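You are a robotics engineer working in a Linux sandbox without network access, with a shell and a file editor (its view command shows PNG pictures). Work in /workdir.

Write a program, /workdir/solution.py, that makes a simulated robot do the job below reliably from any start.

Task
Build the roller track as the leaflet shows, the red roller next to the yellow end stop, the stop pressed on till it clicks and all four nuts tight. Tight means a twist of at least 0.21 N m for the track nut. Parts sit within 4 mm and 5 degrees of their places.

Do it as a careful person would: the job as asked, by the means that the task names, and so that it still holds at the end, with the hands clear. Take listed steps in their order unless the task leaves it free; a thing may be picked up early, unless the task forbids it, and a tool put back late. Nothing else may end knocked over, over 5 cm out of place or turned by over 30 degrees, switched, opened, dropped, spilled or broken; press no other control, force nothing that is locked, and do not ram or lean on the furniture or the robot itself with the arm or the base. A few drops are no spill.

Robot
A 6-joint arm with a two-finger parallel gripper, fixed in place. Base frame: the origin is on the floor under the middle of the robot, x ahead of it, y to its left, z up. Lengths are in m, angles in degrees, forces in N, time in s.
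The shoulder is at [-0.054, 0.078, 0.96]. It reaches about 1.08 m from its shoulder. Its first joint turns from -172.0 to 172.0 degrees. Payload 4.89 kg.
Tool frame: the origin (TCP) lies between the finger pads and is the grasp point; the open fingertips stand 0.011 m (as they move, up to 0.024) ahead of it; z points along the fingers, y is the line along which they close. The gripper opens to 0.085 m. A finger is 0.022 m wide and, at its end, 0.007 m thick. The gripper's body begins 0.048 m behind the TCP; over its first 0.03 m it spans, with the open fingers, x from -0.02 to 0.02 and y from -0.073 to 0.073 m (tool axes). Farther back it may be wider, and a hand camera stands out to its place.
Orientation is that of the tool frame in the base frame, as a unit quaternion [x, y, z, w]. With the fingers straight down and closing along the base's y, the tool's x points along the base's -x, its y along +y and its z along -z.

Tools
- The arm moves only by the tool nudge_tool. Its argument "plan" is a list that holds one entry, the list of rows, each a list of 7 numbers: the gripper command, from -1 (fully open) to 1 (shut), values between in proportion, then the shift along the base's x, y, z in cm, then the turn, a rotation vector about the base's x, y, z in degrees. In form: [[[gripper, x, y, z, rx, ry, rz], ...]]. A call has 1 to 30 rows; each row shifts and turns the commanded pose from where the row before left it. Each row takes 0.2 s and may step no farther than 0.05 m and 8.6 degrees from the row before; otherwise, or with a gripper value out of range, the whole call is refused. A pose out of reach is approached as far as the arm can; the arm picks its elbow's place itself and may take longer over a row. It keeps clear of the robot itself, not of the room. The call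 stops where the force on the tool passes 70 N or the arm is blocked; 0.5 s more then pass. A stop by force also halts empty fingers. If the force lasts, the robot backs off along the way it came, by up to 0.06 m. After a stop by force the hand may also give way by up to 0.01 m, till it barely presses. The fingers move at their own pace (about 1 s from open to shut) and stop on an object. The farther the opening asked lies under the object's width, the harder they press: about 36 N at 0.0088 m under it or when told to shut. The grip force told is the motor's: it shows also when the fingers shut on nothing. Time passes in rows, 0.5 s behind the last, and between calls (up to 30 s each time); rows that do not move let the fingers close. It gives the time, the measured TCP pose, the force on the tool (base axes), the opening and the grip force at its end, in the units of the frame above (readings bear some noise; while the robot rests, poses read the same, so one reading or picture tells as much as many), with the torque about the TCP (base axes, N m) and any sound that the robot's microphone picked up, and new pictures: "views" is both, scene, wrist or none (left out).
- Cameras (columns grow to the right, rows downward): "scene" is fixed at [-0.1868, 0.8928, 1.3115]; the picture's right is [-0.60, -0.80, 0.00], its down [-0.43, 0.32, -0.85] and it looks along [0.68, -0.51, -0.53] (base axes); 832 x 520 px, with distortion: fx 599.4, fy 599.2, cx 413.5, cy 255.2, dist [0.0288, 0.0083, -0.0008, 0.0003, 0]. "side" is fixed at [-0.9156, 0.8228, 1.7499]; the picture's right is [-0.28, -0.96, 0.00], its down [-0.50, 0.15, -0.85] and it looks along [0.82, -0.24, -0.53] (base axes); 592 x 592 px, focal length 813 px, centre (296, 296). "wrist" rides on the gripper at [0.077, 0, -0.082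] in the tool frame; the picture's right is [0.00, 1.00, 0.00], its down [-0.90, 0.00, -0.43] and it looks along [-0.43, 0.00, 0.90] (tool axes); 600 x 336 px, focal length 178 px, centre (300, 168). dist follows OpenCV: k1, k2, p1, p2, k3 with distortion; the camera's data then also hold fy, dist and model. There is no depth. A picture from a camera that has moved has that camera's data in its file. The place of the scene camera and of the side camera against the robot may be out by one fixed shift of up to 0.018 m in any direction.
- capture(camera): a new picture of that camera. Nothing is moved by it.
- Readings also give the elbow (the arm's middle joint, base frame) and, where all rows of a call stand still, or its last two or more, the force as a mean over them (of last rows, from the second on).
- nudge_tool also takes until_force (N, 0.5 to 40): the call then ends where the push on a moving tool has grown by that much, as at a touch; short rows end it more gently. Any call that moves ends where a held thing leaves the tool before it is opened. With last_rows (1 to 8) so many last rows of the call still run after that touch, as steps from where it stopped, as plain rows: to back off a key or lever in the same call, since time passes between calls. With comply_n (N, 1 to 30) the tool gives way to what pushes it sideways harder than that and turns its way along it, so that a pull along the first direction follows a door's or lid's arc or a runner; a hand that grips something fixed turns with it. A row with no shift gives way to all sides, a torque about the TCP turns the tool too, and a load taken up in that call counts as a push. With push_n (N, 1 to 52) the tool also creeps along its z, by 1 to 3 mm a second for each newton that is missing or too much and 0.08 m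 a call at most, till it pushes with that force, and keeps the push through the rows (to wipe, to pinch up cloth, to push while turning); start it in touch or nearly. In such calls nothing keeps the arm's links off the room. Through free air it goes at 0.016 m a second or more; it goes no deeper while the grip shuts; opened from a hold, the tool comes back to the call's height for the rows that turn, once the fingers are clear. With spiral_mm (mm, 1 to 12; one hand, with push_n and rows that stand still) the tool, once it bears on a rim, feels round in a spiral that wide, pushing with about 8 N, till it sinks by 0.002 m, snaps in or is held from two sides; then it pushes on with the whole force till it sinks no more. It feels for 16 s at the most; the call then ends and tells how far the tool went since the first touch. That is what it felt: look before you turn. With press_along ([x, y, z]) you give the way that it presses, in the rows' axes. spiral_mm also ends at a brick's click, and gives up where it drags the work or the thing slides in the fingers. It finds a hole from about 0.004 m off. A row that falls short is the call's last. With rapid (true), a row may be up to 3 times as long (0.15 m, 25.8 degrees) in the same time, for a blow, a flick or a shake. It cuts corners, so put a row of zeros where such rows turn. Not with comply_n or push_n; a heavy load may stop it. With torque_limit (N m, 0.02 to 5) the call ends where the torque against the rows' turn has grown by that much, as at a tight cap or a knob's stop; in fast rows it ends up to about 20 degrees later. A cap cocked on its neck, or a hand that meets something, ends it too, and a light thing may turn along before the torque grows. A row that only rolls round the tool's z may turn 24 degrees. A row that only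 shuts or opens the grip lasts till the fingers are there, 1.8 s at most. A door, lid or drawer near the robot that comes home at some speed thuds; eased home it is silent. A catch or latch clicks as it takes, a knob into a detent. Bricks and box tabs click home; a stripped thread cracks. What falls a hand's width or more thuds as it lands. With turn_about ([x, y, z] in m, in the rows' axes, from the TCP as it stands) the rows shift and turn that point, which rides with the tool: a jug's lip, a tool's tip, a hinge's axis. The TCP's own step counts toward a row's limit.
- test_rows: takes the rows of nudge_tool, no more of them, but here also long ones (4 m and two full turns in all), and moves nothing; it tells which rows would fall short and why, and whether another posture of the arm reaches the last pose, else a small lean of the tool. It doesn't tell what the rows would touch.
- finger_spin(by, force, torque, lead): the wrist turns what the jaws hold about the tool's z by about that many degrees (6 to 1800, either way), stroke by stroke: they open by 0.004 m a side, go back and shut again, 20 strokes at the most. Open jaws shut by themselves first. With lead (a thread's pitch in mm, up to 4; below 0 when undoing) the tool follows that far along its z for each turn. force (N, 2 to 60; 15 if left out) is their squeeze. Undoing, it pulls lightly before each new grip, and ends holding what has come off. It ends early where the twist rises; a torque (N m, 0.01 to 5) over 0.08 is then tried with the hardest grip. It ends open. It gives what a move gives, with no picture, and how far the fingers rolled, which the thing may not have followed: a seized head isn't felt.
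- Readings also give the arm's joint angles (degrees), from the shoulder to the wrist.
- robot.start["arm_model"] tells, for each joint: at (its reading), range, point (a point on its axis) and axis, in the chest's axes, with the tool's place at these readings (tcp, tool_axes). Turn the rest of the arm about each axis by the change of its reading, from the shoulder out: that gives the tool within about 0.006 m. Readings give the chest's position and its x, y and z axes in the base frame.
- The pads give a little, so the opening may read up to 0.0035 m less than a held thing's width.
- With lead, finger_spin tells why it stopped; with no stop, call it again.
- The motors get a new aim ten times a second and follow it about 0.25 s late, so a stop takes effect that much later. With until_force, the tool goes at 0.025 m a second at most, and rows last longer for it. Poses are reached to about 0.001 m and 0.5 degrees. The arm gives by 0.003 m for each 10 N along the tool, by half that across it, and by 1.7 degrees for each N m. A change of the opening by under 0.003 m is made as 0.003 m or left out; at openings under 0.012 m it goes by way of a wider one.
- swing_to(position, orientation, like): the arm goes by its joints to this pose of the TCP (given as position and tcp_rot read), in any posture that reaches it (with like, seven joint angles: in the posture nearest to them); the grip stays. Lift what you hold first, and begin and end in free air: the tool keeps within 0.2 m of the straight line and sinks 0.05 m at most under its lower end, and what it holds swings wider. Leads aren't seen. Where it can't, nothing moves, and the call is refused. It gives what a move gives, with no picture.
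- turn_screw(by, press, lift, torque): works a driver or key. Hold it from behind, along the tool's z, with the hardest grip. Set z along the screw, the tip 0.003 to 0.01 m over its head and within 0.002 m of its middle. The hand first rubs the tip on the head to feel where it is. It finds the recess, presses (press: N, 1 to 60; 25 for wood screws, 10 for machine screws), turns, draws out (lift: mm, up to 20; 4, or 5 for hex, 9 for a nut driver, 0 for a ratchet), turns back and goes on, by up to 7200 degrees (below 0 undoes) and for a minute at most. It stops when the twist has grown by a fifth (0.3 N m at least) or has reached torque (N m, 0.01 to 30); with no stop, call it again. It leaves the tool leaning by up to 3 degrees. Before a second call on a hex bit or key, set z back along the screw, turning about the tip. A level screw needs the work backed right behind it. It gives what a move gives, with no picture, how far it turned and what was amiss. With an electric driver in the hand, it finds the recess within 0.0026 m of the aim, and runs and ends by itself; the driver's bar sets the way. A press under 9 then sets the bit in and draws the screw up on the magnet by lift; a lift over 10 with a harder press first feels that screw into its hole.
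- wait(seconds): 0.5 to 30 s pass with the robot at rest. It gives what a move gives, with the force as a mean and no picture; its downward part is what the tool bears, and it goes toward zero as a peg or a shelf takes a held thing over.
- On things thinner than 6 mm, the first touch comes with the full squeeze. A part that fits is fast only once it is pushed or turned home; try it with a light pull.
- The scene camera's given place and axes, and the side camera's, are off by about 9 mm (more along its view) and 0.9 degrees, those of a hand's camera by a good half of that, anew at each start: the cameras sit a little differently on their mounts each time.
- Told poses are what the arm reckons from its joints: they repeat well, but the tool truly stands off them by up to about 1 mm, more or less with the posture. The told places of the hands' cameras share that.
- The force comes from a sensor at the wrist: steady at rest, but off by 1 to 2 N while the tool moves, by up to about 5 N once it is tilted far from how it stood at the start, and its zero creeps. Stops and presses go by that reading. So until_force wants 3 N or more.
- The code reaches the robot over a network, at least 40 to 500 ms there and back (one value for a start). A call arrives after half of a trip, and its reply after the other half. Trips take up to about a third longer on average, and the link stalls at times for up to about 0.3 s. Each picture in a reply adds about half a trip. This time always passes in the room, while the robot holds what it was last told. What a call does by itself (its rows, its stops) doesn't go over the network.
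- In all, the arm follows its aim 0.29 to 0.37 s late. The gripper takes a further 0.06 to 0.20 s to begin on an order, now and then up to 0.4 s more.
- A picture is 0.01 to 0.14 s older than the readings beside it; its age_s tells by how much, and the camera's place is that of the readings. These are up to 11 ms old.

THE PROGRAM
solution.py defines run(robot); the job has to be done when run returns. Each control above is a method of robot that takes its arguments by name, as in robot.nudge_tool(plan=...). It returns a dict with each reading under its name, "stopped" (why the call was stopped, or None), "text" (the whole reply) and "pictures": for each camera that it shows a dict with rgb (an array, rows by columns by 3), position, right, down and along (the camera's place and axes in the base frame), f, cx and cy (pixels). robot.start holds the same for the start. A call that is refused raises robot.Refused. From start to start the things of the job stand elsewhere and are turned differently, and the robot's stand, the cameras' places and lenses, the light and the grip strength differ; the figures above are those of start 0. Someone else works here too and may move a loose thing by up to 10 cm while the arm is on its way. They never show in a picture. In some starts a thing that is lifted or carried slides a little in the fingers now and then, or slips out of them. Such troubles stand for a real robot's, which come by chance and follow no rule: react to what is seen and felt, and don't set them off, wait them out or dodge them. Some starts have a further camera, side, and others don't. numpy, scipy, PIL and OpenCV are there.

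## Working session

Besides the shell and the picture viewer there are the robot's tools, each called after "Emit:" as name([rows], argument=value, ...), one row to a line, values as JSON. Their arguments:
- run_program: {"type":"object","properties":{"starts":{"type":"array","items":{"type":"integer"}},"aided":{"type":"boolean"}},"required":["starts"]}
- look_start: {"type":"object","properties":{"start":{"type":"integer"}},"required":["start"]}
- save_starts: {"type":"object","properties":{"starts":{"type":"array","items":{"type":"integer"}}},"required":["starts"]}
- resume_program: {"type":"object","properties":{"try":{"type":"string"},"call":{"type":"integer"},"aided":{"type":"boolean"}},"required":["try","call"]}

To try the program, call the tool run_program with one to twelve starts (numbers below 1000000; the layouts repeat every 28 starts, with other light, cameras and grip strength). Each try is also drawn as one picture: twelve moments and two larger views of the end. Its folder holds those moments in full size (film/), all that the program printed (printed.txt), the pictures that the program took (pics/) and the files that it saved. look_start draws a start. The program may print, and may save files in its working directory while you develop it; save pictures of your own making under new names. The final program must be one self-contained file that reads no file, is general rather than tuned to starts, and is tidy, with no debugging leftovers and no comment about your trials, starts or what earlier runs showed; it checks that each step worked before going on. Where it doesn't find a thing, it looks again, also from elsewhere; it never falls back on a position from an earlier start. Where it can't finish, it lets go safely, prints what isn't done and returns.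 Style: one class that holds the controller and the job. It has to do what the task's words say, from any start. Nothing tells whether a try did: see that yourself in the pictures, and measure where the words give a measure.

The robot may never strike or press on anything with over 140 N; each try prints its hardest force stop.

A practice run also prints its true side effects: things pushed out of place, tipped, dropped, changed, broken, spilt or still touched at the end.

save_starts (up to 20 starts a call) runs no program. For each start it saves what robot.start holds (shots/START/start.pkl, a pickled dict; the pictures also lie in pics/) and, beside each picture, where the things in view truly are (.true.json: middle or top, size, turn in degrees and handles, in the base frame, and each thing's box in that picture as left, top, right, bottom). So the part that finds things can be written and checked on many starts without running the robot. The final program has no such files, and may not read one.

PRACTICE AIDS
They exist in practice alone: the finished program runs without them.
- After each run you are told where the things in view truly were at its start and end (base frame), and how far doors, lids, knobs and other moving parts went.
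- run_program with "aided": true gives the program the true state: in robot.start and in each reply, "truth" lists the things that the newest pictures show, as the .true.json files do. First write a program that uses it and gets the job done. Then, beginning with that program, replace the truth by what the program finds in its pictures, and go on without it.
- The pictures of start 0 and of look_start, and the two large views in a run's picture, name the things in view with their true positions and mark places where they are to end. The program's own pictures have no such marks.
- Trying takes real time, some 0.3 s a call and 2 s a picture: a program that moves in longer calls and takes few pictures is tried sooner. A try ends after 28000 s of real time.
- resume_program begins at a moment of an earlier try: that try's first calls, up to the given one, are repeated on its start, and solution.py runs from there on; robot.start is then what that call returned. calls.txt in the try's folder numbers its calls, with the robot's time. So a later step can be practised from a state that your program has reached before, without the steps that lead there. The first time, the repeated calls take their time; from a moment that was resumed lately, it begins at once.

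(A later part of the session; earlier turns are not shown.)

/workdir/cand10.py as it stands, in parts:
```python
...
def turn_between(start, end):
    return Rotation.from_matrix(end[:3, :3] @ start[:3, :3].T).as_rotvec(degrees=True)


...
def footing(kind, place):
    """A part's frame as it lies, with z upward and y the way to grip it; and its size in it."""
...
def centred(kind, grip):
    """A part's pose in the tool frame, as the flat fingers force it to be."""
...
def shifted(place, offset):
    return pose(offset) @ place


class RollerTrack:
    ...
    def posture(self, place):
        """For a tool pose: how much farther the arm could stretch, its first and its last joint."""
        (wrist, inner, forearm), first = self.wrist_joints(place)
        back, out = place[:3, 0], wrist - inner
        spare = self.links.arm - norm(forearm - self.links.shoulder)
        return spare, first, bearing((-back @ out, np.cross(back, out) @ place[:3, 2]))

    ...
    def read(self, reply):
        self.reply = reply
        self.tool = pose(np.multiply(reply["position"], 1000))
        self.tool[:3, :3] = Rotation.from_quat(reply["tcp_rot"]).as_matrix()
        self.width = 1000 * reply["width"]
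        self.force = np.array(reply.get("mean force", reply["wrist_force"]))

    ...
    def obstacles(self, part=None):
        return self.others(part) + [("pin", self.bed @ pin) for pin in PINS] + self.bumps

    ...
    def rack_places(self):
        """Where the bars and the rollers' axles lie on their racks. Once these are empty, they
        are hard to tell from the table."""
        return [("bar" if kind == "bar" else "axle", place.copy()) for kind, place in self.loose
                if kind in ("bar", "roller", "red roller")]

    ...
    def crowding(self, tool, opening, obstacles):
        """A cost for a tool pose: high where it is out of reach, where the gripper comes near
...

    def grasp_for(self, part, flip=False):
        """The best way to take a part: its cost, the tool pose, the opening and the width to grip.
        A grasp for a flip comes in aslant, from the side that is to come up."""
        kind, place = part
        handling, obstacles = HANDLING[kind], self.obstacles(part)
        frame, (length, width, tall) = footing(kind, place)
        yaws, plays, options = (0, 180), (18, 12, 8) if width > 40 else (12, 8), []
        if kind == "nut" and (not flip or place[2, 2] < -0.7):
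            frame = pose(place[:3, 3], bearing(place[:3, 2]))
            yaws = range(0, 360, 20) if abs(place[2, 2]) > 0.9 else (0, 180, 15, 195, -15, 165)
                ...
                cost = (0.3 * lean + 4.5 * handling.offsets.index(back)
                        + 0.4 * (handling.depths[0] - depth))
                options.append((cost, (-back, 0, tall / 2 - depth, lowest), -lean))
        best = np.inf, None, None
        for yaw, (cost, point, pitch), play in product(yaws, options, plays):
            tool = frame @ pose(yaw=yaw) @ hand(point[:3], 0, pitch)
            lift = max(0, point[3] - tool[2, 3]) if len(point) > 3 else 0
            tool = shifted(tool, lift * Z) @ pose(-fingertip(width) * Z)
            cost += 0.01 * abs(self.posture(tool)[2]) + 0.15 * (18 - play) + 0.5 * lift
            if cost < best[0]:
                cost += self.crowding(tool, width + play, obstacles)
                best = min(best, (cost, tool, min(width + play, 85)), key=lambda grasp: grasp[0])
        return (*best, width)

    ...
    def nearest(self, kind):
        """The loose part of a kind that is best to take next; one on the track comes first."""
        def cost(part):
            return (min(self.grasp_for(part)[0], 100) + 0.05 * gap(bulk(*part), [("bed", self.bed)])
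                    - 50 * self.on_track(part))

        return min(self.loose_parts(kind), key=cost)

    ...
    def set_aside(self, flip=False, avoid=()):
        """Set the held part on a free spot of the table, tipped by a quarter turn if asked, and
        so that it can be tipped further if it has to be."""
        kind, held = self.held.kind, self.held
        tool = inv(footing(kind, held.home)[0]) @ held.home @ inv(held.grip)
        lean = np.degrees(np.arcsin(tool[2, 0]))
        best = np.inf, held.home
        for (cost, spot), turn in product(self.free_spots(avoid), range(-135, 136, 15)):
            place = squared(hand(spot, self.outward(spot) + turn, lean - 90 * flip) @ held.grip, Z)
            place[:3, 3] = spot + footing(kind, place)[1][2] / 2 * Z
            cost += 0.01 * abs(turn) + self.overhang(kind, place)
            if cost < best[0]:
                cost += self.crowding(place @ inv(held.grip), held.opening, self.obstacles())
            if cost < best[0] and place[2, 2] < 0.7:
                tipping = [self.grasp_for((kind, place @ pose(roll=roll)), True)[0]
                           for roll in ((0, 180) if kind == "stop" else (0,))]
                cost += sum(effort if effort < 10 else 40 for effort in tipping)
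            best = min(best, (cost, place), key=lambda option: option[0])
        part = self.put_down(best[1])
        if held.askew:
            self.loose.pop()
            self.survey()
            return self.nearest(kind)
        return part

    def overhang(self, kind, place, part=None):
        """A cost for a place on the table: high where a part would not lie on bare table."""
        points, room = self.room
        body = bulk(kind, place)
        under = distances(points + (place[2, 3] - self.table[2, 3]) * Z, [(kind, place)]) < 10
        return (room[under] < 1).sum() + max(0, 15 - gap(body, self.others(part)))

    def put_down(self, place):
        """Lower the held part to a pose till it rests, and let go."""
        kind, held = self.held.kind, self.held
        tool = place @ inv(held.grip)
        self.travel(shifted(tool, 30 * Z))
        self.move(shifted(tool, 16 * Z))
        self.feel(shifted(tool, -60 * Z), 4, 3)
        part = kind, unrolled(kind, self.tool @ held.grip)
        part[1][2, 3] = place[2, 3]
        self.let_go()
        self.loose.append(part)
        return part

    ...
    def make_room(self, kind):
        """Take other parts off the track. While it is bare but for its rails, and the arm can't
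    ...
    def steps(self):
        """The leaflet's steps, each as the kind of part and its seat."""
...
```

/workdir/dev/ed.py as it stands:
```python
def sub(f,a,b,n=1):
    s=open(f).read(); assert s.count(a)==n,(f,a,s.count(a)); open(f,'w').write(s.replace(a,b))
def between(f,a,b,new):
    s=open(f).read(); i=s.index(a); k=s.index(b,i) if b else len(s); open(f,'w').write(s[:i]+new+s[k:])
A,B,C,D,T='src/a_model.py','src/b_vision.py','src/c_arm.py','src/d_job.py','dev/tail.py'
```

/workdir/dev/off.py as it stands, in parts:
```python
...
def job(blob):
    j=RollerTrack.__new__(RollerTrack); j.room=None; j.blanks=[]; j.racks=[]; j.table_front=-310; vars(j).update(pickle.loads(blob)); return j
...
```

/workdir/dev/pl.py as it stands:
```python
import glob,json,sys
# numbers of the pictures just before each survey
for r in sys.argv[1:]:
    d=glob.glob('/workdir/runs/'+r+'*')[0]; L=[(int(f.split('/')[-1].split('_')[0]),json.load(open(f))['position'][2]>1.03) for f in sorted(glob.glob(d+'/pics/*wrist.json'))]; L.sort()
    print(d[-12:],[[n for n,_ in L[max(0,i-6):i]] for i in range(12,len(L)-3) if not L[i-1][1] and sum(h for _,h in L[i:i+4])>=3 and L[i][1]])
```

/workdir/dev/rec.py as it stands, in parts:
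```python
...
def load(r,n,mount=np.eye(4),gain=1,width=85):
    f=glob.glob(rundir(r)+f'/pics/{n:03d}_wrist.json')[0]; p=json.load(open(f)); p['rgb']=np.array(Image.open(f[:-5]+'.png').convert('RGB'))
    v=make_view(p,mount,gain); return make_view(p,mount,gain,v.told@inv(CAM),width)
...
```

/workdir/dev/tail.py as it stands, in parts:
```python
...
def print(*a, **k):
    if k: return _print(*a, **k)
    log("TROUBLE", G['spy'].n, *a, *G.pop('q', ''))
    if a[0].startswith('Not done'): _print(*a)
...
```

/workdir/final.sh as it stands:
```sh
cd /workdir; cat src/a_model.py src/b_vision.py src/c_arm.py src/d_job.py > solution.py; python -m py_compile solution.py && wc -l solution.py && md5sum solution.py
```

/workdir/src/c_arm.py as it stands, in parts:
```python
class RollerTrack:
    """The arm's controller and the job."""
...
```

```bash
cd /workdir && md5sum solution.py cand10.py && python dev/pl.py 049_start333 049_start341 049_start338 | cut -c1-400; python - <<'EOF'
import json,glob
for f in sorted(glob.glob('/workdir/runs/049_start333/pics/*_wrist.json'))[10:40]:
    j=json.load(open(f)); print(f[-14:-11],j['position'], end=' | ')
EOF
echo; sed -n 40,110p runs/049_start333/calls.txt | tr '\n' ';' | sed 's/ s nudge_tool//g'
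```

```text
72405b2161e0aded241a148e68f05116  solution.py
72405b2161e0aded241a148e68f05116  cand10.py
049_start333 [[48, 51, 54, 57, 72, 88], [300, 301, 309, 313, 315, 328], [440, 448, 449, 484, 491, 492], [534, 536, 537, 539, 540, 541], [550, 551, 552, 553, 555, 556], [565, 566, 567, 568, 570, 571], [583, 585, 586, 588, 589, 590], [602, 604, 605, 607, 608, 609], [618, 619, 620, 621, 623, 624], [636, 637, 638, 641, 642, 643], [655, 656, 657, 660, 661, 662], [674, 675, 676, 678, 679, 681], [690, 69
049_start341 [[21, 23, 24, 26, 27, 31], [322, 329, 330, 365, 373, 374], [428, 435, 436, 471, 479, 480]]
049_start338 [[381, 382, 418, 425, 426, 461], [485, 499, 500, 515, 522, 523]]
016 [0.6539, 0.1397, 1.0861] | 017 [0.8067, -0.0683, 1.1491] | 018 [0.6309, -0.2582, 1.0853] | 020 [0.7253, -0.4236, 1.1328] | 023 [0.8172, -0.3116, 0.917] | 031 [0.8168, -0.3123, 0.9297] | 035 [0.8462, 0.0046, 0.9414] | 036 [0.8464, 0.0025, 0.917] | 043 [0.8463, 0.0027, 0.903] | 048 [0.8463, 0.003, 0.8897] | 051 [0.8466, 0.003, 0.8625] | 054 [0.8466, 0.0028, 0.9521] | 057 [0.6357, -0.2286, 0.8979] | 072 [0.6631, -0.0621, 0.9017] | 088 [0.6988, 0.0366, 0.9018] | 097 [0.638, 0.3118, 1.0858] | 098 [0.8037, 0.1112, 1.1487] | 099 [0.6412, -0.0872, 1.0861] | 101 [0.7752, -0.2681, 1.1426] | 102 [0.6459, -0.4867, 1.0862] | 103 [0.6833, -0.5069, 0.977] | 105 [0.8824, -0.1951, 1.0097] | 106 [0.6808, -0.2068, 0.9771] | 107 [0.9019, 0.0865, 1.0174] | 109 [0.6771, 0.0936, 0.9774] | 110 [0.9896, -0.0028, 0.9087] | 112 [0.9661, -0.068, 0.9153] | 113 [0.9868, -0.1344, 0.9134] | 115 [0.9893, -0.1181, 0.9089] | 116 [0.9504, -0.1779, 0.9163] | 
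40 116.7;41 118.4;42 122.8;43 124.3;44 125.4;45 127.2;46 128.9;47 129.8;48 132.7;49 135.0;50 136.3;51 138.3;52 139.8;53 140.7;54 142.2;55 144.5;56 146.1;57 147.3;58 149.0;59 150.7;60 151.6;61 153.6;62 156.0;63 157.3;64 159.4;65 160.7;66 161.7;67 163.0;68 165.6;69 167.1;70 168.2;71 169.8;72 171.7;73 172.7;74 174.5;75 176.6;76 177.5;77 179.9;78 182.5;79 185.1;80 187.6;81 190.2;82 199.2;83 203.2;84 207.2;85 211.2;86 215.2;87 249.4;88 252.2;89 255.0;90 258.1;91 262.2;92 265.0;93 267.8;94 270.6;95 274.7;96 277.5;97 280.3;98 286.7;99 288.2;100 289.4;101 291.3;102 293.0;103 296.3;104 298.7;105 300.6;106 304.0;107 305.5;108 306.6;109 308.5;110 310.0;
```

View /workdir/runs/049_start333/film.png

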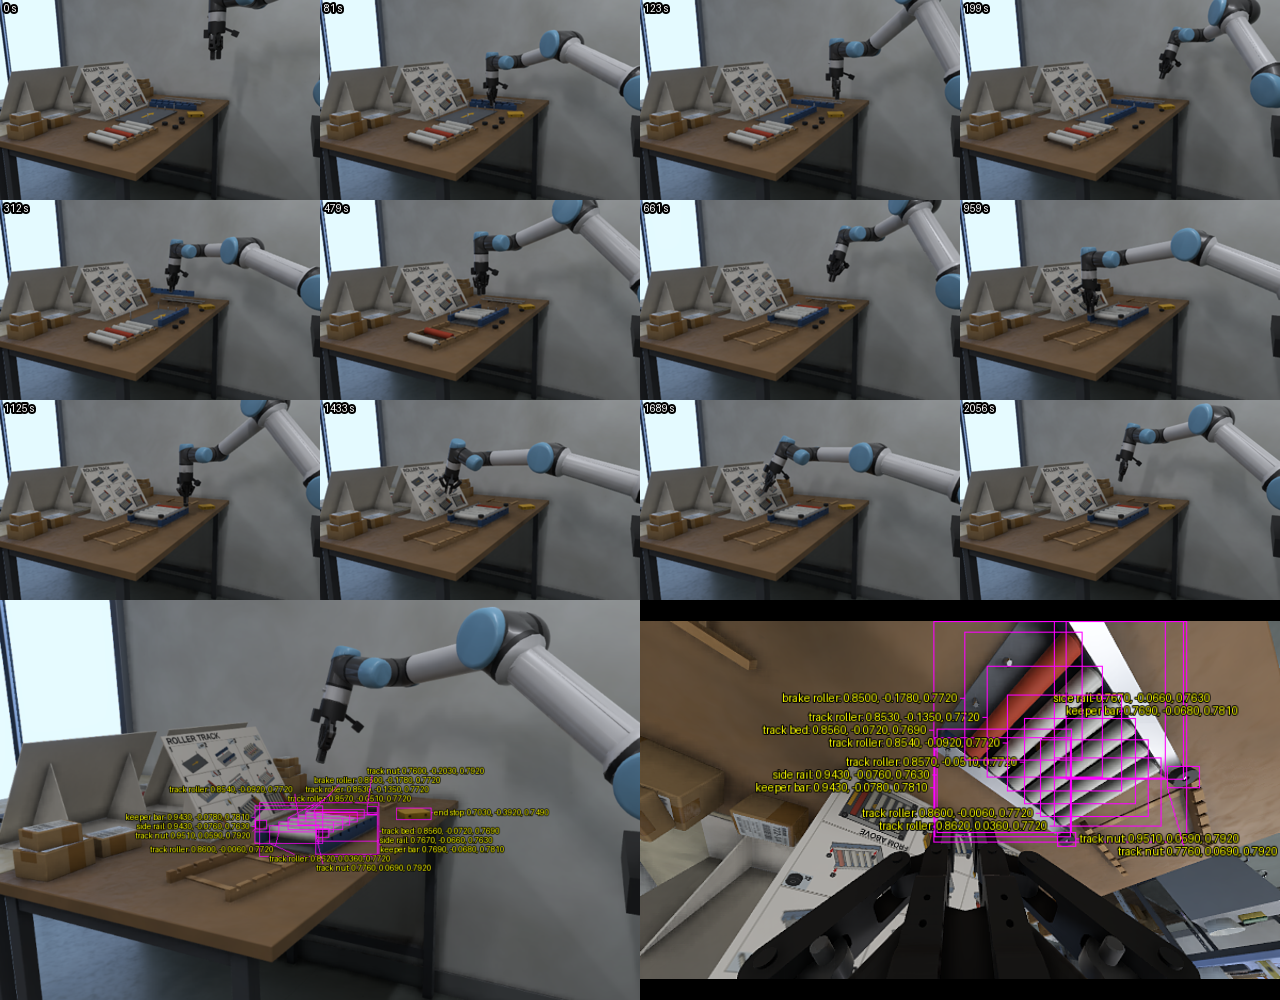

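```bash
cd /workdir && cat > solution.py <<'EOF'
def run(robot):
    s = robot.start
    print({k: s[k] for k in ("time", "position", "tcp_rot", "width", "grasp_force", "stopped") if k in s})
    print([l for l in s["text"].split("\n") if "heard" in l or "stop" in l or "left" in l])
EOF
```

```text
(no output)
```

Emit:
resume_program(try="049_start333", call=75)

```text
start 333: the program ran to its end; ended at 177 s after 0 calls; force stops 0; side effects: track nut0 on the floor; picture: runs/050_start333/film.png
truly, at the start (base frame, m): track bed middle [0.929, -0.077, 0.769], turned -93.0 degrees; side rail middle [0.891, -0.308, 0.755], turned 4.0 degrees; keeper bar middle [0.903, -0.46, 0.755], turned -4.0 degrees; side rail middle [0.922, -0.367, 0.755], turned -4.0 degrees; keeper bar middle [0.898, -0.516, 0.755], turned -4.0 degrees; track roller middle [0.859, 0.236, 0.76], turned -100.0 degrees; track roller middle [0.852, 0.193, 0.76], turned -100.0 degrees; track roller middle [0.845, 0.151, 0.76], turned -100.0 degrees; track roller middle [0.88, 0.363, 0.76], turned -100.0 degrees; track roller middle [0.873, 0.32, 0.76], turned -100.0 degrees; brake roller middle [0.866, 0.278, 0.76], turned -100.0 degrees; track nut middle [0.773, 0.033, 0.748], turned -103.0 degrees; track nut middle [0.705, 0.063, 0.748], turned -117.0 degrees; track nut middle [0.736, -0.08, 0.748], turned 104.0 degrees; track nut middle [0.708, -0.021, 0.748], turned -112.0 degrees; end stop middle [0.702, -0.194, 0.749], turned -61.0 degrees
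truly, at the end (base frame, m): track bed middle [0.929, -0.077, 0.769], turned -93.0 degrees; side rail middle [0.842, -0.072, 0.763], turned -93.0 degrees; keeper bar middle [0.903, -0.46, 0.755], turned -4.0 degrees; side rail middle [0.922, -0.367, 0.755], turned -4.0 degrees; keeper bar middle [0.898, -0.516, 0.755], turned -4.0 degrees; track roller middle [0.859, 0.236, 0.76], turned -100.0 degrees; track roller middle [0.852, 0.193, 0.76], turned -100.0 degrees; track roller middle [0.845, 0.151, 0.76], turned -100.0 degrees; track roller middle [0.88, 0.363, 0.76], turned -100.0 degrees; track roller middle [0.873, 0.32, 0.76], turned -100.0 degrees; brake roller middle [0.866, 0.278, 0.76], turned -100.0 degrees; track nut middle [0.501, 0.102, 0.464], turned -65.0 degrees; track nut middle [0.705, 0.063, 0.748], turned -117.0 degrees; track nut middle [0.701, -0.296, 0.748], turned 110.0 degrees; track nut middle [0.708, -0.021, 0.748], turned -112.0 degrees; end stop middle [0.703, -0.392, 0.749], turned -46.0 degrees
{'time': 176.6, 'position': [0.7116, 0.1845, 0.8504], 'tcp_rot': [-0.138, 0.99, 0.001, 0.0], 'width': 0.0, 'grasp_force': 13.5, 'stopped': 'stopped in row 6: the held thing left the tool; the commanded pose is now the measured one'}
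['stopped in row 6: the held thing left the tool; the commanded pose is now the measured one']
```

```bash
cd /workdir && sed -n 140,215p src/a_model.py; cat > solution.py <<'EOF'
import numpy as np
def show(s):
    print({k: s[k] for k in ("time", "position", "width", "grasp_force", "stopped") if k in s})
def run(robot):
    s = robot.start
    show(s)
    goal = np.array([0.7116, 0.1845, 0.8504])
    step = (goal - s["position"]) * 100 / 6
    r = robot.nudge_tool(plan=[[[1, *map(float, step), 0, 0, 0]] * 6], views="wrist")
    show(r)
    show(robot.wait(seconds=3))
EOF
```

```text
    in_slot = (abs(rail[:, :1] - SLOTS).min(axis=1) < 8) & (rail[:, 2] > 14)
    lips = []
    for x, side in product(SLOTS, (X, -X)):
        lip, foot = x * X + 6.5 * side + 15 * Z, x * X + 4.5 * side + 13 * Z
        lips += [line_edge(lip - 10 * Y, lip + 10 * Y, side + 0.2 * Z, -side, 30, 0, "blue"),
                 line_edge(foot - 10 * Y, foot + 10 * Y, -side, Z, 8, 0, "blue")]
    add("rail", (300, 20, 30), "blue", [rail[~in_slot], *lips, *holes(15, "blue")],
        [(15, 0, 0), (10, 0, 90)])
    add("bar", (300, 20, 6), "steel", [box_edges((300, 20, 6), "steel"), *holes(3, "steel")],
        [(15, 0, 0)])
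    for kind, colour in (("roller", "white"), ("red roller", "red")):
        ends = [ring_edge(77 * axis, axis, 12, 0, 154, colour) for axis in (X, -X)]
        add(kind, (154, 28, 28), colour, ends, [(20, 0, 0)], X, (-75, 75))
    knob = [ring_edge(8 * Z, Z, 13.6, 13.6, 11, "black"),
            ring_edge(8 * Z, Z, 3.75, 6, 0, "black", True),
            ring_edge(-3 * Z, -Z, 13.6, 13.6, 11, "black")]
    boss = [ring_edge(-8 * Z, -Z, 8, 8, 0, "yellow"),
            ring_edge(-8 * Z, -Z, 4, 6, 0, "yellow", True)]
    add("nut", (27.6, 27.6, 16), "black", knob + boss, [(8, 0, 0)], Z, (-2, 7.5))
    add("stop", (84, 18, 62), "yellow", [box_edges((84, 18, 62), "yellow")],
        [(9, 0, 90), (42, 90, 0), (31, 0, 0)])
    shapes["pin"] = SimpleNamespace(size=np.array([8.0, 8.0, 60.0]), axis=Z)
    shapes["axle"] = SimpleNamespace(size=np.array([196.0, 10.0, 16.0]), axis=X)
    return shapes


SHAPES = make_shapes()
STUDS = list(product((-STUD_X, STUD_X), (-STUD_Y, STUD_Y)))
PINS = ([pose((x, y, STUD_TOP - 30)) for x, y in STUDS]
        + [pose((PEG_X, y, PEG_TOP - 30)) for y in (-PEG_Y, PEG_Y)])

# For each kind of part: how many there are; how far under its top and how far from its middle the
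# fingertips may take it; and how high over its seat it meets the track, can catch on a stud's
# tip or shoulder, and may be let go.
HANDLING = {
    kind: SimpleNamespace(count=count, depths=depths, offsets=offsets,
                          entry=entry, catches=catches, slack=slack)
    for kind, count, depths, offsets, entry, catches, slack in (
        ("rail", 2, (18, 12), (0, 25, 50), 50, (50, 37), 4),
        ("roller", 5, (22, 18), (0, 20, 40), 20, (), 4),
        ("red roller", 1, (22, 18), (0, 20, 40), 20, (), 4),
        ("bar", 2, (9.5, 6), (43, 0, 86), 20, (20, 7), 13),
        ("nut", 4, (11, 8), (0,), 14, (), 10),
        ("stop", 1, (19, 12), (0, 18), 22, (22,), 6))}


def distances(points, parts):
    """How far each point is from the nearest of parts, given as (kind, pose); below 0 inside."""
    least = np.full(len(points), np.inf)
    for kind, place in parts:
        shape, local = SHAPES[kind], abs(apply(inv(place), points))
        over = local - shape.size / 2
        if shape.axis is not None:
            radial = norm(local * (1 - shape.axis), axis=1) - shape.size[1] / 2
            over = np.c_[over @ shape.axis, radial]
        least = np.minimum(least, norm(over.clip(0), axis=1) + over.max(1).clip(max=0))
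    return least


def gap(points, parts):
    return distances(points, parts).min()


def lattice(box, count):
    """Points on the lines between a box's corners."""
    first, second = np.triu_indices(len(box), 1)
    return np.linspace(box[first], box[second], count).reshape(-1, 3)


def bulk(kind, place):
    half = SHAPES[kind].size / 2
    return apply(place, lattice(corners(-half, half), 12))


def footing(kind, place):
    """A part's frame as it lies, with z upward and y the way to grip it; and its size in it."""
```

Emit:
resume_program(try="049_start333", call=74)

```text
start 333: the program ran to its end; ended at 180 s after 2 calls; force stops 0; side effects: track nut0 is still touched; picture: runs/051_start333/film.png
truly, at the start (base frame, m): track bed middle [0.929, -0.077, 0.769], turned -93.0 degrees; side rail middle [0.891, -0.308, 0.755], turned 4.0 degrees; keeper bar middle [0.903, -0.46, 0.755], turned -4.0 degrees; side rail middle [0.922, -0.367, 0.755], turned -4.0 degrees; keeper bar middle [0.898, -0.516, 0.755], turned -4.0 degrees; track roller middle [0.859, 0.236, 0.76], turned -100.0 degrees; track roller middle [0.852, 0.193, 0.76], turned -100.0 degrees; track roller middle [0.845, 0.151, 0.76], turned -100.0 degrees; track roller middle [0.88, 0.363, 0.76], turned -100.0 degrees; track roller middle [0.873, 0.32, 0.76], turned -100.0 degrees; brake roller middle [0.866, 0.278, 0.76], turned -100.0 degrees; track nut middle [0.773, 0.033, 0.748], turned -103.0 degrees; track nut middle [0.705, 0.063, 0.748], turned -117.0 degrees; track nut middle [0.736, -0.08, 0.748], turned 104.0 degrees; track nut middle [0.708, -0.021, 0.748], turned -112.0 degrees; end stop middle [0.702, -0.194, 0.749], turned -61.0 degrees
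truly, at the end (base frame, m): track bed middle [0.929, -0.077, 0.769], turned -93.0 degrees; side rail middle [0.842, -0.072, 0.763], turned -93.0 degrees; keeper bar middle [0.903, -0.46, 0.755], turned -4.0 degrees; side rail middle [0.922, -0.367, 0.755], turned -4.0 degrees; keeper bar middle [0.898, -0.516, 0.755], turned -4.0 degrees; track roller middle [0.859, 0.236, 0.76], turned -100.0 degrees; track roller middle [0.852, 0.193, 0.76], turned -100.0 degrees; track roller middle [0.845, 0.151, 0.76], turned -100.0 degrees; track roller middle [0.88, 0.363, 0.76], turned -100.0 degrees; track roller middle [0.873, 0.32, 0.76], turned -100.0 degrees; brake roller middle [0.866, 0.278, 0.76], turned -100.0 degrees; track nut middle [0.713, 0.184, 0.829], turned -103.0 degrees; track nut middle [0.705, 0.063, 0.748], turned -117.0 degrees; track nut middle [0.701, -0.296, 0.748], turned 110.0 degrees; track nut middle [0.708, -0.021, 0.748], turned -112.0 degrees; end stop middle [0.703, -0.392, 0.749], turned -46.0 degrees
{'time': 174.5, 'position': [0.7725, 0.0341, 0.8502], 'width': 0.0276, 'grasp_force': 33.2, 'stopped': None}
{'time': 176.4, 'position': [0.7121, 0.1844, 0.8505], 'width': 0.0276, 'grasp_force': 32.9, 'stopped': None}
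{'time': 180.0, 'position': [0.7123, 0.1841, 0.8505], 'width': 0.0276, 'grasp_force': 33.0, 'stopped': None}
```

```bash
cd /workdir && cat > solution.py <<'EOF'
import numpy as np
from scipy.spatial.transform import Rotation as R
def show(s):
    print({k: s[k] for k in ("time", "position", "tcp_rot", "width", "grasp_force", "stopped") if k in s})
def run(robot):
    s = robot.start
    show(s)
    goal = np.array([0.7116, 0.1845, 0.8504])
    step = (goal - s["position"]) * 100 / 6
    turn = (R.from_quat([-0.138, 0.99, 0.001, 0]) * R.from_quat(s["tcp_rot"]).inv()).as_rotvec(degrees=True) / 6
    r = robot.nudge_tool(plan=[[[1, *map(float, step), 0, 0, float(turn[2])]] * 6])
    show(r)
    if r["width"] > 0.01:
        show(robot.nudge_tool(plan=[[[1, 0, 0, -4, 0, 0, 0]] * 2]))
    show(robot.wait(seconds=3))
EOF
```

```text
(no output)
```

Emit:
resume_program(try="049_start333", call=74)

```text
start 333: the program ran to its end; ended at 181 s after 3 calls; force stops 0; side effects: track nut0 is still touched; picture: runs/052_start333/film.png
truly, at the start (base frame, m): track bed middle [0.929, -0.077, 0.769], turned -93.0 degrees; side rail middle [0.891, -0.308, 0.755], turned 4.0 degrees; keeper bar middle [0.903, -0.46, 0.755], turned -4.0 degrees; side rail middle [0.922, -0.367, 0.755], turned -4.0 degrees; keeper bar middle [0.898, -0.516, 0.755], turned -4.0 degrees; track roller middle [0.859, 0.236, 0.76], turned -100.0 degrees; track roller middle [0.852, 0.193, 0.76], turned -100.0 degrees; track roller middle [0.845, 0.151, 0.76], turned -100.0 degrees; track roller middle [0.88, 0.363, 0.76], turned -100.0 degrees; track roller middle [0.873, 0.32, 0.76], turned -100.0 degrees; brake roller middle [0.866, 0.278, 0.76], turned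 -100.0 degrees; track nut middle [0.773, 0.033, 0.748], turned -103.0 degrees; track nut middle [0.705, 0.063, 0.748], turned -117.0 degrees; track nut middle [0.736, -0.08, 0.748], turned 104.0 degrees; track nut middle [0.708, -0.021, 0.748], turned -112.0 degrees; end stop middle [0.702, -0.194, 0.749], turned -61.0 degrees
truly, at the end (base frame, m): track bed middle [0.929, -0.077, 0.769], turned -93.0 degrees; side rail middle [0.842, -0.072, 0.763], turned -93.0 degrees; keeper bar middle [0.903, -0.46, 0.755], turned -4.0 degrees; side rail middle [0.922, -0.367, 0.755], turned -4.0 degrees; keeper bar middle [0.898, -0.516, 0.755], turned -4.0 degrees; track roller middle [0.859, 0.236, 0.76], turned -100.0 degrees; track roller middle [0.852, 0.193, 0.76], turned -100.0 degrees; track roller middle [0.845, 0.151, 0.76], turned -100.0 degrees; track roller middle [0.88, 0.363, 0.76], turned -100.0 degrees; track roller middle [0.873, 0.32, 0.76], turned -100.0 degrees; brake roller middle [0.866, 0.278, 0.76], turned -100.0 degrees; track nut middle [0.713, 0.185, 0.749], turned -84.0 degrees; track nut middle [0.705, 0.063, 0.748], turned -117.0 degrees; track nut middle [0.701, -0.296, 0.748], turned 110.0 degrees; track nut middle [0.708, -0.021, 0.748], turned -112.0 degrees; end stop middle [0.703, -0.392, 0.749], turned -46.0 degrees
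{'time': 174.5, 'position': [0.7725, 0.0341, 0.8502], 'tcp_rot': [0.033, 0.999, 0.001, -0.001], 'width': 0.0276, 'grasp_force': 33.2, 'stopped': None}
{'time': 176.4, 'position': [0.7122, 0.1845, 0.8505], 'tcp_rot': [-0.138, 0.99, 0.002, -0.001], 'width': 0.0276, 'grasp_force': 32.4, 'stopped': None}
{'time': 177.5, 'position': [0.7122, 0.1847, 0.7706], 'tcp_rot': [-0.138, 0.99, 0.002, -0.001], 'width': 0.0276, 'grasp_force': 32.5, 'stopped': None}
{'time': 181.1, 'position': [0.7121, 0.1847, 0.7707], 'tcp_rot': [-0.138, 0.99, 0.002, -0.001], 'width': 0.0276, 'grasp_force': 32.7, 'stopped': None}
```

```bash
cd /workdir && sed -n 215,265p src/a_model.py; grep -n finger_spin runs/049_start341/calls.txt | tr '\n' ';'; echo; cat dev/aside.py | head -60
```

```text
    """A part's frame as it lies, with z upward and y the way to grip it; and its size in it."""
    shape, up = SHAPES[kind], np.argmax(abs(place[2, :3]))
    along, across = sorted({0, 1, 2} - {up},
                           key=lambda axis: -shape.size[axis] if shape.axis is None else axis == 1)
    frame = place.copy()
    frame[:3, 0], frame[:3, 2] = place[:3, along], place[:3, up] * np.sign(place[2, up])
    frame[:3, 1] = np.cross(frame[:3, 2], frame[:3, 0])
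    return frame, shape.size[[along, across, up]]


def unrolled(kind, place):
    """The pose of a round part, turned about its axis till its y lies level."""
    axis = SHAPES[kind].axis
    if axis is None:
        return place
    x, y, z = place[:3, :3] @ axis
    pitch = np.arctan2(-z, np.hypot(x, y)) if axis[0] else np.arctan2(np.hypot(x, y), z)
    return pose(place[:3, 3], bearing((x, y)), np.degrees(pitch))


def clashes(kind, place, others):
    """Whether a part would stick deep in the other parts."""
    half = SHAPES[kind].size / 2
    core = half - half.min()
    return gap(apply(place, lattice(corners(-core, core), 20)), others) < half.min() - 5


def squared(place, axis):
    """The pose, turned about its own origin till its nearest axis lies along the given one."""
    shares = axis @ place[:3, :3]
    nearest = np.argmax(abs(shares))
    turn = np.cross(place[:3, nearest] * np.sign(shares[nearest]), axis)
    turn *= np.degrees(np.arcsin(min(norm(turn), 1))) / (norm(turn) + 1e-12)
    result = twist(np.r_[0, 0, 0, turn]) @ place
    result[:3, 3] = place[:3, 3]
    return result


def centred(kind, grip):
    """A part's pose in the tool frame, as the flat fingers force it to be."""
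    axis = SHAPES[kind].axis
    if axis is None:
        result = squared(grip, Y)
    else:
        x, _, z = grip[:3, :3] @ axis
        pitch = 180 + wrap(2 * bearing((x, -z))) / 2 if axis[0] else bearing((z, x))
        result = pose(grip[:3, 3], 0, pitch)
    result[1, 3] = 0
    return result
317:317 686.1 s finger_spin;345:345 767.2 s finger_spin;347:347 777.0 s finger_spin;349:349 787.0 s finger_spin;351:351 796.7 s finger_spin;353:353 807.1 s finger_spin;375:375 879.9 s finger_spin;416:416 993.4 s finger_spin;459:459 1128.7 s finger_spin;
# where the stop is set down while it is tipped: distance to the front edge, and costs
exec(open('/workdir/dev/off.py').read())
cv2.setNumThreads(1)
S={**pickle.load(open('/workdir/dev/as1.pkl','rb')),**pickle.load(open('/workdir/dev/as2.pkl','rb'))}
def front(j,room):
    L=apply(inv(j.table),room[0][room[1]>6]); return np.median([L[abs(L[:,0]-x)<8,1].min() for x in range(-450,451,50)])
def put_down(self,place):
    self.tool=self.aim=place@inv(self.held.grip); self.last=self.crowding(self.tool,self.held.opening,self.obstacles())+self.overhang('stop',place)
    part=('stop',place); self.held=None; self.loose.append(part); return part
RollerTrack.put_down=put_down
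def play(j,roll):
    part=j.loose[0]; log=[]
    for step in range(6):
        place=part[1]
        if abs(place[2,1])<.7:
            if step==1 and roll: place[:]=place@pose(roll=180)
            if place[2,2]>.7: return log,j.grasp_for(part)[0]
        flip=j.grasp_for(part,True)[0]<12
        cost,tool,opening,width=j.grasp_for(part,flip); j.tool=j.aim=tool; j.loose=[]
        j.held=SimpleNamespace(kind='stop',grip=centred('stop',inv(tool)@place),askew=False,opening=opening,width=width-4); j.held.home=tool@j.held.grip
        part=j.set_aside(flip); log.append((apply(inv(j.table),part[1][:3,3])[:2],flip,j.last,gap(bulk(*part),j.assembly())))
    return log,999
which=sys.argv[1]; D=[]; ims=[]; N=[]
for r,(blob,old,new) in S.items():
    line=r[-3:]
    for roll in (0,1):
        j=job(blob); j.room=old if which=='old' else new; f=front(j,new); log,c=play(j,roll)
        D+=[p[1]-f for p,*_ in log]; N.append(len(log))
        line+='  | '+' '.join(f"({p[0]:.0f},{p[1]-f:.0f}{'' if fl else ' NOFLIP'} c{cc:.0f} g{g:.0f})" for p,fl,cc,g in log)+f' end{c:.0f}'
    if len(sys.argv)>2: print(line,'front',round(f))
    im=np.zeros((200,330,3),np.uint8); L=apply(inv(j.table),j.room[0]); px=lambda p:(int(165+p[0]/4),int(90-p[1]/4))
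    for p,v in zip(L,j.room[1]):
        if v>0: cv2.circle(im,px(p),1,(int(min(255,60+2*v)),)*3,-1)
    for p,*_ in log: cv2.circle(im,px(p),5,(255,0,0),-1)
    cv2.putText(im,r[-3:],(2,14),0,.5,(0,255,0),1); ims.append(im)
D=np.array(D); print(which,'set-downs',len(D),'edge distance quartiles',np.percentile(D,[0,25,50,75,100]).round(),'under 100 mm:',(D<100).sum(),'most',max(N))
sheet(ims,4,f'/workdir/v/{which}.png')
```

```bash
cd /workdir && python - <<'EOF'
exec(open('dev/ed.py').read())
sub(D,'''    def grasp_for(self, part, flip=False):
''','''    def edge_risk(self, kind, tool):
        """A cost for holding a nut with the gap between the pads toward the table's front edge,
        over which it would roll if it slipped out."""
        return 3 * abs(tool[:3, 0] @ self.table[:3, 1]) if kind == "nut" else 0

    def grasp_for(self, part, flip=False):
''')
sub(D,'''            cost += 0.01 * abs(self.posture(tool)[2]) + 0.15 * (18 - play) + 0.5 * lift
''','''            cost += 0.01 * abs(self.posture(tool)[2]) + 0.15 * (18 - play) + 0.5 * lift
            cost += 0 if flip else self.edge_risk(kind, tool)
''')
sub(D,'''        tool = inv(footing(kind, held.home)[0]) @ held.home @ inv(held.grip)
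        lean = np.degrees(np.arcsin(tool[2, 0]))
''','''        taken = inv(footing(kind, held.home)[0]) @ held.home @ inv(held.grip)
        lean = np.degrees(np.arcsin(taken[2, 0]))
''')
sub(D,'''            cost += 0.01 * abs(turn) + self.overhang(kind, place)
            if cost < best[0]:
                cost += self.crowding(place @ inv(held.grip), held.opening, self.obstacles())
''','''            tool = place @ inv(held.grip)
            cost += 0.01 * abs(turn) + self.overhang(kind, place)
            if kind == "nut" and not flip:
                cost += self.edge_risk(kind, tool) + 0.01 * norm(turn_between(self.tool, tool))
            if cost < best[0]:
                cost += self.crowding(tool, held.opening, self.obstacles())
''')
EOF
sh final.sh; awk 'length>100' solution.py | wc -l; diff cand10.py solution.py
```

```text
1839 solution.py
9b4a59d785ac98700bd8736a21f98112  solution.py
0
1288a1289,1293
>     def edge_risk(self, kind, tool):
>         """A cost for holding a nut with the gap between the pads toward the table's front edge,
>         over which it would roll if it slipped out."""
>         return 3 * abs(tool[:3, 0] @ self.table[:3, 1]) if kind == "nut" else 0
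> 
1321a1327
>             cost += 0 if flip else self.edge_risk(kind, tool)
1456,1457c1462,1463
<         tool = inv(footing(kind, held.home)[0]) @ held.home @ inv(held.grip)
<         lean = np.degrees(np.arcsin(tool[2, 0]))
---
>         taken = inv(footing(kind, held.home)[0]) @ held.home @ inv(held.grip)
>         lean = np.degrees(np.arcsin(taken[2, 0]))
1461a1468
>             tool = place @ inv(held.grip)
1462a1470,1471
>             if kind == "nut" and not flip:
>                 cost += self.edge_risk(kind, tool) + 0.01 * norm(turn_between(self.tool, tool))
1464c1473
<                 cost += self.crowding(place @ inv(held.grip), held.opening, self.obstacles())
---
>                 cost += self.crowding(tool, held.opening, self.obstacles())
```

```bash
cd /workdir && cat dev/off.py | head -50; cp solution.py cand11.py; cat > dev/head.py <<'EOF'
# headings chosen for nuts, on surveyed layouts
exec(open('/workdir/dev/off.py').read())
import glob
print(glob.glob('/workdir/dev/*.pkl'))
EOF
python dev/head.py
```

```text
# offline helpers: load the sources and saved states
import pickle,glob,json,sys,time
from PIL import Image
exec(''.join(open('/workdir/src/'+n+'.py').read() for n in ('a_model','b_vision','c_arm','d_job')))
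np.set_printoptions(suppress=True, linewidth=220)
def show(T): return np.r_[T[:3, 3], Rotation.from_matrix(T[:3, :3]).as_euler("ZYX", degrees=True)].round(1)
def rundir(r): return glob.glob('/workdir/runs/'+r+'*')[0] if not r.startswith('/') else r
def job(blob):
    j=RollerTrack.__new__(RollerTrack); j.room=None; j.blanks=[]; j.racks=[]; j.table_front=-310; vars(j).update(pickle.loads(blob)); return j
def state(r,n): return job(pickle.load(open(rundir(r)+'/states.pkl','rb'))[n])
_idx={}
def picture(r,told):
    d=rundir(r)
    if d not in _idx: _idx[d]=[(f,json.load(open(f))) for f in sorted(glob.glob(d+'/pics/*wrist.json'))]
    c=[(norm(np.multiply(m['position'],1000)-told[:3,3])+100*norm(m['along']-told[:3,2]),f,m) for f,m in _idx[d]]
    return sorted(c,key=lambda x:x[0])
def view_of(r,info,k=0):
    c=picture(r,info['told']); c=[x for x in c if x[0]<c[0][0]+0.02]
    if len(c)>1:
        c.sort(key=lambda x:abs(int(x[1].split('/')[-1].split('_')[0])-info['n']))
    _,f,m=c[0]; p=dict(m); p['rgb']=np.array(Image.open(f[:-5]+'.png').convert('RGB'))
    v=make_view(p,info['mount'],info['gain'],info['tool'],info['width']); v.file=f; return v
def draw(v,parts,others=(),scale=2,col=(255,0,255),im=None):
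    if im is None: im=cv2.resize(v.rgb.clip(0,255).astype(np.uint8),None,fx=scale,fy=scale,interpolation=cv2.INTER_CUBIC)
    for p in outline(v,parts,others).pixels: cv2.circle(im,tuple(int(x) for x in ((p+.5)*scale).round()),1,col,-1)
    return im
def sheet(ims,cols,path):
    while len(ims)%cols: ims.append(ims[0]*0)
    Image.fromarray(np.vstack([np.hstack(ims[i:i+cols]) for i in range(0,len(ims),cols)])).save(path)
['/workdir/dev/f1.pkl', '/workdir/dev/as2.pkl', '/workdir/dev/s253.pkl', '/workdir/dev/first.pkl', '/workdir/dev/stops.pkl', '/workdir/dev/s287.pkl', '/workdir/dev/f2.pkl', '/workdir/dev/as1.pkl']
```

```bash
cd /workdir && python - <<'EOF'
exec(open('/workdir/dev/off.py').read())
for f in ('first','f1','f2'):
    S=pickle.load(open(f'/workdir/dev/{f}.pkl','rb'))
    print(f,type(S),len(S)); k=list(S)[0]; v=S[k] if isinstance(S,dict) else k
    print(' ',str(k)[:60],type(v), [type(x) for x in v] if isinstance(v,tuple) else '')
EOF
sed -n 1,30p dev/room.py
```

```text
first <class 'dict'> 19
  044_start300 <class 'bytes'> 
f1 <class 'dict'> 9
  044_start300 <class 'bytes'> 
f2 <class 'dict'> 10
  045_start310 <class 'bytes'> 
# spots chosen while clearing the bed's way: this version against the last one
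import sys
which=sys.argv[1]
exec(open('/workdir/dev/off.py').read().replace("/workdir/src/","/workdir/"+which+"/"))
cv2.setNumThreads(1)
def put_down(self,place):
    kind=self.held.kind; self.tool=self.aim=place@inv(self.held.grip); c=self.crowding(self.tool,self.held.opening,self.obstacles())+self.overhang(kind,place)
    i=norm((self.room[0]-place[:3,3])[:,:2],axis=1).argmin(); x,y,_=apply(inv(self.table),place[:3,3])
    LOG.append(f"{kind[0]}({x:.0f},{y:.0f} r{self.room[1][i]:.0f} c{c:.0f})"); self.held=None; self.loose.append((kind,place)); return kind,place
def take(self,part,flip=False):
    kind,place=part; cost,tool,opening,width=self.grasp_for(part); self.tool=self.aim=tool; self.loose=[o for o in self.loose if o is not part]
    self.held=SimpleNamespace(kind=kind,grip=centred(kind,inv(tool)@place),askew=False,opening=opening,width=width-4); self.held.home=tool@self.held.grip
def pull_bed(self,pull): self.bed=shifted(self.bed,pull)
RollerTrack.put_down,RollerTrack.take,RollerTrack.pull_bed=put_down,take,pull_bed
for r,blob in pickle.load(open('/workdir/dev/first.pkl','rb')).items():
    j=job(blob); LOG=[]
    if which=='src': j.racks=j.rack_places()
    j.built.append(j.steps()[0]); j.loose.remove(j.loose_parts('rail')[0]) if False else None
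    first=j.nearest('rail'); j.loose=[o for o in j.loose if o is not first]
    try: j.make_room('rail')
    except RuntimeError as e: LOG.append(str(e))
    if LOG: print(r[-3:],*LOG,'| worst grasp',round(max(j.grasp_for(p)[0] for p in j.loose if p[0] in('nut','stop','rail'))),flush=True)
```

```bash
cd /workdir && cat > dev/head.py <<'EOF'
# headings (degrees off the table's long axis) at which nuts are taken and set aside
import sys
which=sys.argv[1]
exec(open('/workdir/dev/off.py').read().replace("/workdir/src/","/workdir/"+which+"/"))
cv2.setNumThreads(1)
def off(j,tool): return round(np.degrees(np.arcsin(min(1,abs(tool[:3,0]@j.table[:3,1])))))
def put_down(self,place):
    kind=self.held.kind; before=self.tool; self.tool=self.aim=place@inv(self.held.grip); c=self.crowding(self.tool,self.held.opening,self.obstacles())+self.overhang(kind,place)
    if kind=='nut': LOG.append(f"[{off(self,before)}>{off(self,self.tool)} sw{norm(turn_between(before,self.tool)):.0f} c{c:.0f}]")
    self.held=None; self.loose.append((kind,place)); return kind,place
def take(self,part,flip=False):
    kind,place=part; cost,tool,opening,width=self.grasp_for(part); self.tool=self.aim=tool; self.loose=[o for o in self.loose if o is not part]
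    self.held=SimpleNamespace(kind=kind,grip=centred(kind,inv(tool)@place),askew=False,opening=opening,width=width-4); self.held.home=tool@self.held.grip
def pull_bed(self,pull): self.bed=shifted(self.bed,pull)
RollerTrack.put_down,RollerTrack.take,RollerTrack.pull_bed=put_down,take,pull_bed
for r,blob in pickle.load(open('/workdir/dev/first.pkl','rb')).items():
    j=job(blob); LOG=[]; j.racks=j.rack_places()
    j.built.append(j.steps()[0]); first=j.nearest('rail'); j.loose=[o for o in j.loose if o is not first]
    try: j.make_room('rail')
    except RuntimeError as e: LOG.append(str(e))
    j.built=[j.built[0]]+j.steps()[:10]; j.loose=[p for p in j.loose if p[0] in ('nut','stop')]; G=[]
    while any(p[0]=='nut' for p in j.loose):
        p=j.nearest('nut'); c,tool,op,w=j.grasp_for(p); j.loose=[o for o in j.loose if o is not p]
        G.append(f"{off(j,tool)}/{op-w:.0f}/{tool[2,3]-j.table[2,3]:.0f}/l{np.degrees(np.arccos(-tool[2,2])):.0f}")
    print(r[-3:],*LOG,'|',*G,flush=True)
EOF
(python dev/head.py src > /tmp/h_new.txt 2>&1 &  python dev/head.py src_bak13 > /tmp/h_old.txt 2>&1; wait); echo OLD; head -8 /tmp/h_old.txt; echo NEW; cat /tmp/h_new.txt
```

```text
OLD
300 [58>89 sw32 c0] [67>83 sw30 c0] [60>90 sw29 c0] | 87/12/29/l0 89/12/29/l0 78/12/29/l0 77/12/29/l0
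301 [77>80 sw23 c0] | 61/12/30/l0 87/12/30/l0 84/12/30/l0 83/12/29/l0
302 | 77/12/30/l0 81/12/30/l0 89/12/30/l0 78/12/30/l0
/workdir/dev/head.py:24: RuntimeWarning: invalid value encountered in arccos
  G.append(f"{off(j,tool)}/{op-w:.0f}/{tool[2,3]-j.table[2,3]:.0f}/l{np.degrees(np.arccos(-tool[2,2])):.0f}")
303 | 86/12/29/lnan 89/12/29/l0 82/12/29/l0 76/12/29/l0
305 [73>77 sw31 c0] [80>64 sw15 c0] | 75/12/30/l0 76/12/29/l0 55/12/29/l0 88/12/29/l0
307 [78>79 sw23 c0] [88>59 sw32 c0] | 89/12/30/l0 74/12/30/l0 79/12/29/l0 67/12/29/l0
NEW
300 [0>1 sw0 c0] [2>0 sw2 c0] [7>7 sw0 c0] | 4/12/29/l0 3/12/29/l0 2/12/29/l0 0/12/29/l0
301 [3>5 sw2 c0] | 1/12/30/l0 7/12/30/l0 4/12/30/l0 4/12/29/l0
302 | 3/12/30/l0 1/12/30/l0 9/12/30/l0 2/12/30/l0
/workdir/dev/head.py:24: RuntimeWarning: invalid value encountered in arccos
  G.append(f"{off(j,tool)}/{op-w:.0f}/{tool[2,3]-j.table[2,3]:.0f}/l{np.degrees(np.arccos(-tool[2,2])):.0f}")
303 | 6/12/29/lnan 9/12/29/l0 2/12/29/l0 4/12/29/l0
305 [0>4 sw5 c0] [7>2 sw6 c0] | 5/12/30/l0 4/12/29/l0 4/12/29/l0 5/12/29/l0
307 [2>4 sw2 c0] [8>1 sw8 c0] | 9/12/30/l0 6/12/30/l0 5/12/29/l0 6/12/29/l0
325 [0>3 sw3 c0] [6>2 sw4 c0] [12>7 sw5 c0] | 7/12/30/l0 6/12/29/l0 0/12/29/l0 2/12/29/l0
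292 [9>0 sw9 c0] [12>2 sw10 c0] | 3/12/30/l0 6/12/30/lnan 11/12/29/l0 1/12/29/l0
294 | 8/12/30/l0 6/12/30/l0 8/12/30/l0 1/12/29/l0
310 [14>1 sw13 c0] | 8/8/29/l0 1/12/29/l0 7/12/29/l0 3/12/30/l0
312 [1>5 sw7 c0] [5>6 sw1 c0] [4>7 sw3 c0] | 16/12/29/l0 4/12/29/l0 8/12/29/l0 7/12/29/l0
313 [7>7 sw1 c0] | 2/12/30/l0 1/12/29/l0 11/12/29/l0
317 [0>0 sw1 c0] [22>7 sw15 c0] | 4/12/29/l0 11/12/29/l0 7/12/29/l0 10/12/30/l0
318 [2>3 sw5 c0] | 4/12/30/l0 2/12/30/l0 6/12/29/l0 6/12/30/l0
319 [3>1 sw4 c0] [4>8 sw4 c0] [7>4 sw11 c0] | 7/12/30/l0 6/12/29/l0 4/12/29/l0 1/12/29/l0
320 [0>1 sw1 c0] [3>1 sw2 c0] | 2/12/29/l0 4/12/29/l0 1/12/29/l0 5/12/29/l0
298 [4>0 sw4 c0] [10>1 sw11 c0] [7>1 sw6 c0] | 1/12/30/l0 8/12/29/l0 3/12/29/l0 1/12/29/l0
299 [7>2 sw5 c0] | 1/12/30/l0 4/12/30/l0 7/12/30/l0 6/12/29/l0
309 [3>2 sw1 c0] [8>1 sw7 c0] | 25/12/30/l0 2/12/29/l0 4/12/29/l0 4/12/29/l0
```

```bash
cd /workdir && cat > solution.py <<'EOF'
def run(robot):
    s = robot.start
    print({k: s[k] for k in ("time", "position", "width", "grasp_force", "stopped") if k in s})
    print(s["text"][-500:])
    for torque in (0.36, 0.36):
        r = robot.finger_spin(by=90, torque=torque, lead=1)
        print(r["stopped"], r["position"], r["text"][-260:])
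EOF
```

```text
(no output)
```

Emit:
resume_program(try="049_start341", call=353)

```text
start 341: the program ran to its end; ended at 837 s after 2 calls; force stops 0; side effects: none; picture: runs/053_start341/film.png
truly, at the start (base frame, m): track bed middle [0.734, 0.467, 0.769], turned 135.0 degrees; side rail middle [0.856, 0.29, 0.755], turned 54.0 degrees; keeper bar middle [0.922, 0.141, 0.755], turned 32.0 degrees; side rail middle [0.853, 0.195, 0.755], turned 48.0 degrees; keeper bar middle [0.952, 0.094, 0.755], turned 32.0 degrees; track roller middle [0.491, 0.672, 0.76], turned -29.0 degrees; track roller middle [0.528, 0.651, 0.76], turned -29.0 degrees; track roller middle [0.566, 0.63, 0.76], turned -29.0 degrees; track roller middle [0.378, 0.735, 0.76], turned -29.0 degrees; track roller middle [0.416, 0.714, 0.76], turned -29.0 degrees; brake roller middle [0.453, 0.693, 0.76], turned -29.0 degrees; track nut middle [0.49, 0.422, 0.748], turned 127.0 degrees; track nut middle [0.556, 0.429, 0.748], turned 134.0 degrees; track nut middle [0.528, 0.293, 0.748], turned -19.0 degrees; track nut middle [0.601, 0.344, 0.748], turned -118.0 degrees; end stop middle [0.631, 0.254, 0.749], turned -101.0 degrees
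truly, at the end (base frame, m): track bed middle [0.707, 0.44, 0.769], turned 135.0 degrees; side rail middle [0.645, 0.377, 0.763], turned -45.0 degrees; keeper bar middle [0.77, 0.502, 0.781], turned -45.0 degrees; side rail middle [0.77, 0.502, 0.763], turned -45.0 degrees; keeper bar middle [0.645, 0.379, 0.781], turned -45.0 degrees; track roller middle [0.722, 0.425, 0.772], turned -45.0 degrees; track roller middle [0.754, 0.394, 0.772], turned -45.0 degrees; track roller middle [0.783, 0.364, 0.772], turned -45.0 degrees; track roller middle [0.661, 0.486, 0.772], turned -45.0 degrees; track roller middle [0.694, 0.456, 0.772], turned -45.0 degrees; brake roller middle [0.632, 0.516, 0.772], turned -45.0 degrees; track nut middle [0.74, 0.282, 0.794], turned -174.0 degrees; track nut middle [0.511, 0.363, 0.748], turned 143.0 degrees; track nut middle [0.528, 0.293, 0.748], turned -19.0 degrees; track nut middle [0.865, 0.406, 0.792], turned -157.0 degrees; end stop middle [0.631, 0.254, 0.749], turned -101.0 degrees
{'time': 807.1, 'position': [0.7411, 0.2801, 0.8102], 'width': 0.0408, 'grasp_force': 0.1, 'stopped': None}
time: 807.1
position: [0.7411, 0.2801, 0.8102]
tcp_rot: [0.554, 0.832, -0.001, 0.0]
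wrist_force: [0.7, 0.3, 0.3]
mean force: [0.25, -0.25, 0.26]
ft_torque: [-0.03, 0.13, 0.01]
width: 0.0408
grasp_force: 0.1
joint angles: [11.9, 44.0, 0.0, 78.9, 122.9, 90.1, 79.2]
elbow: [0.3483, 0.068, 1.2662]
chest position: [0.0001, 0.0001, 0.96]
chest axes: [[1.0, 0.0, 0.0], [0.0, 1.0, 0.0], [0.0, 0.0, 1.0]]
fingers rolled: 90.0
strokes: 2
None [0.7403, 0.2818, 0.8102]  0.01]
width: 0.0408
grasp_force: 0.0
joint angles: [12.0, 44.0, 0.0, 78.9, 122.8, 89.9, 109.2]
elbow: [0.347, 0.0679, 1.266]
chest position: [0.0001, 0.0001, 0.96]
chest axes: [[1.0, 0.0, 0.0], [0.0, 1.0, 0.0], [0.0, 0.0, 1.0]]
fingers rolled: 90.0
strokes: 2
None [0.7403, 0.2817, 0.8103]  0.02]
width: 0.0408
grasp_force: 0.1
joint angles: [12.0, 44.0, 0.0, 79.0, 122.9, 89.9, 139.5]
elbow: [0.347, 0.0679, 1.266]
chest position: [0.0001, 0.0001, 0.96]
chest axes: [[1.0, 0.0, 0.0], [0.0, 1.0, 0.0], [0.0, 0.0, 1.0]]
fingers rolled: 90.0
strokes: 2
```

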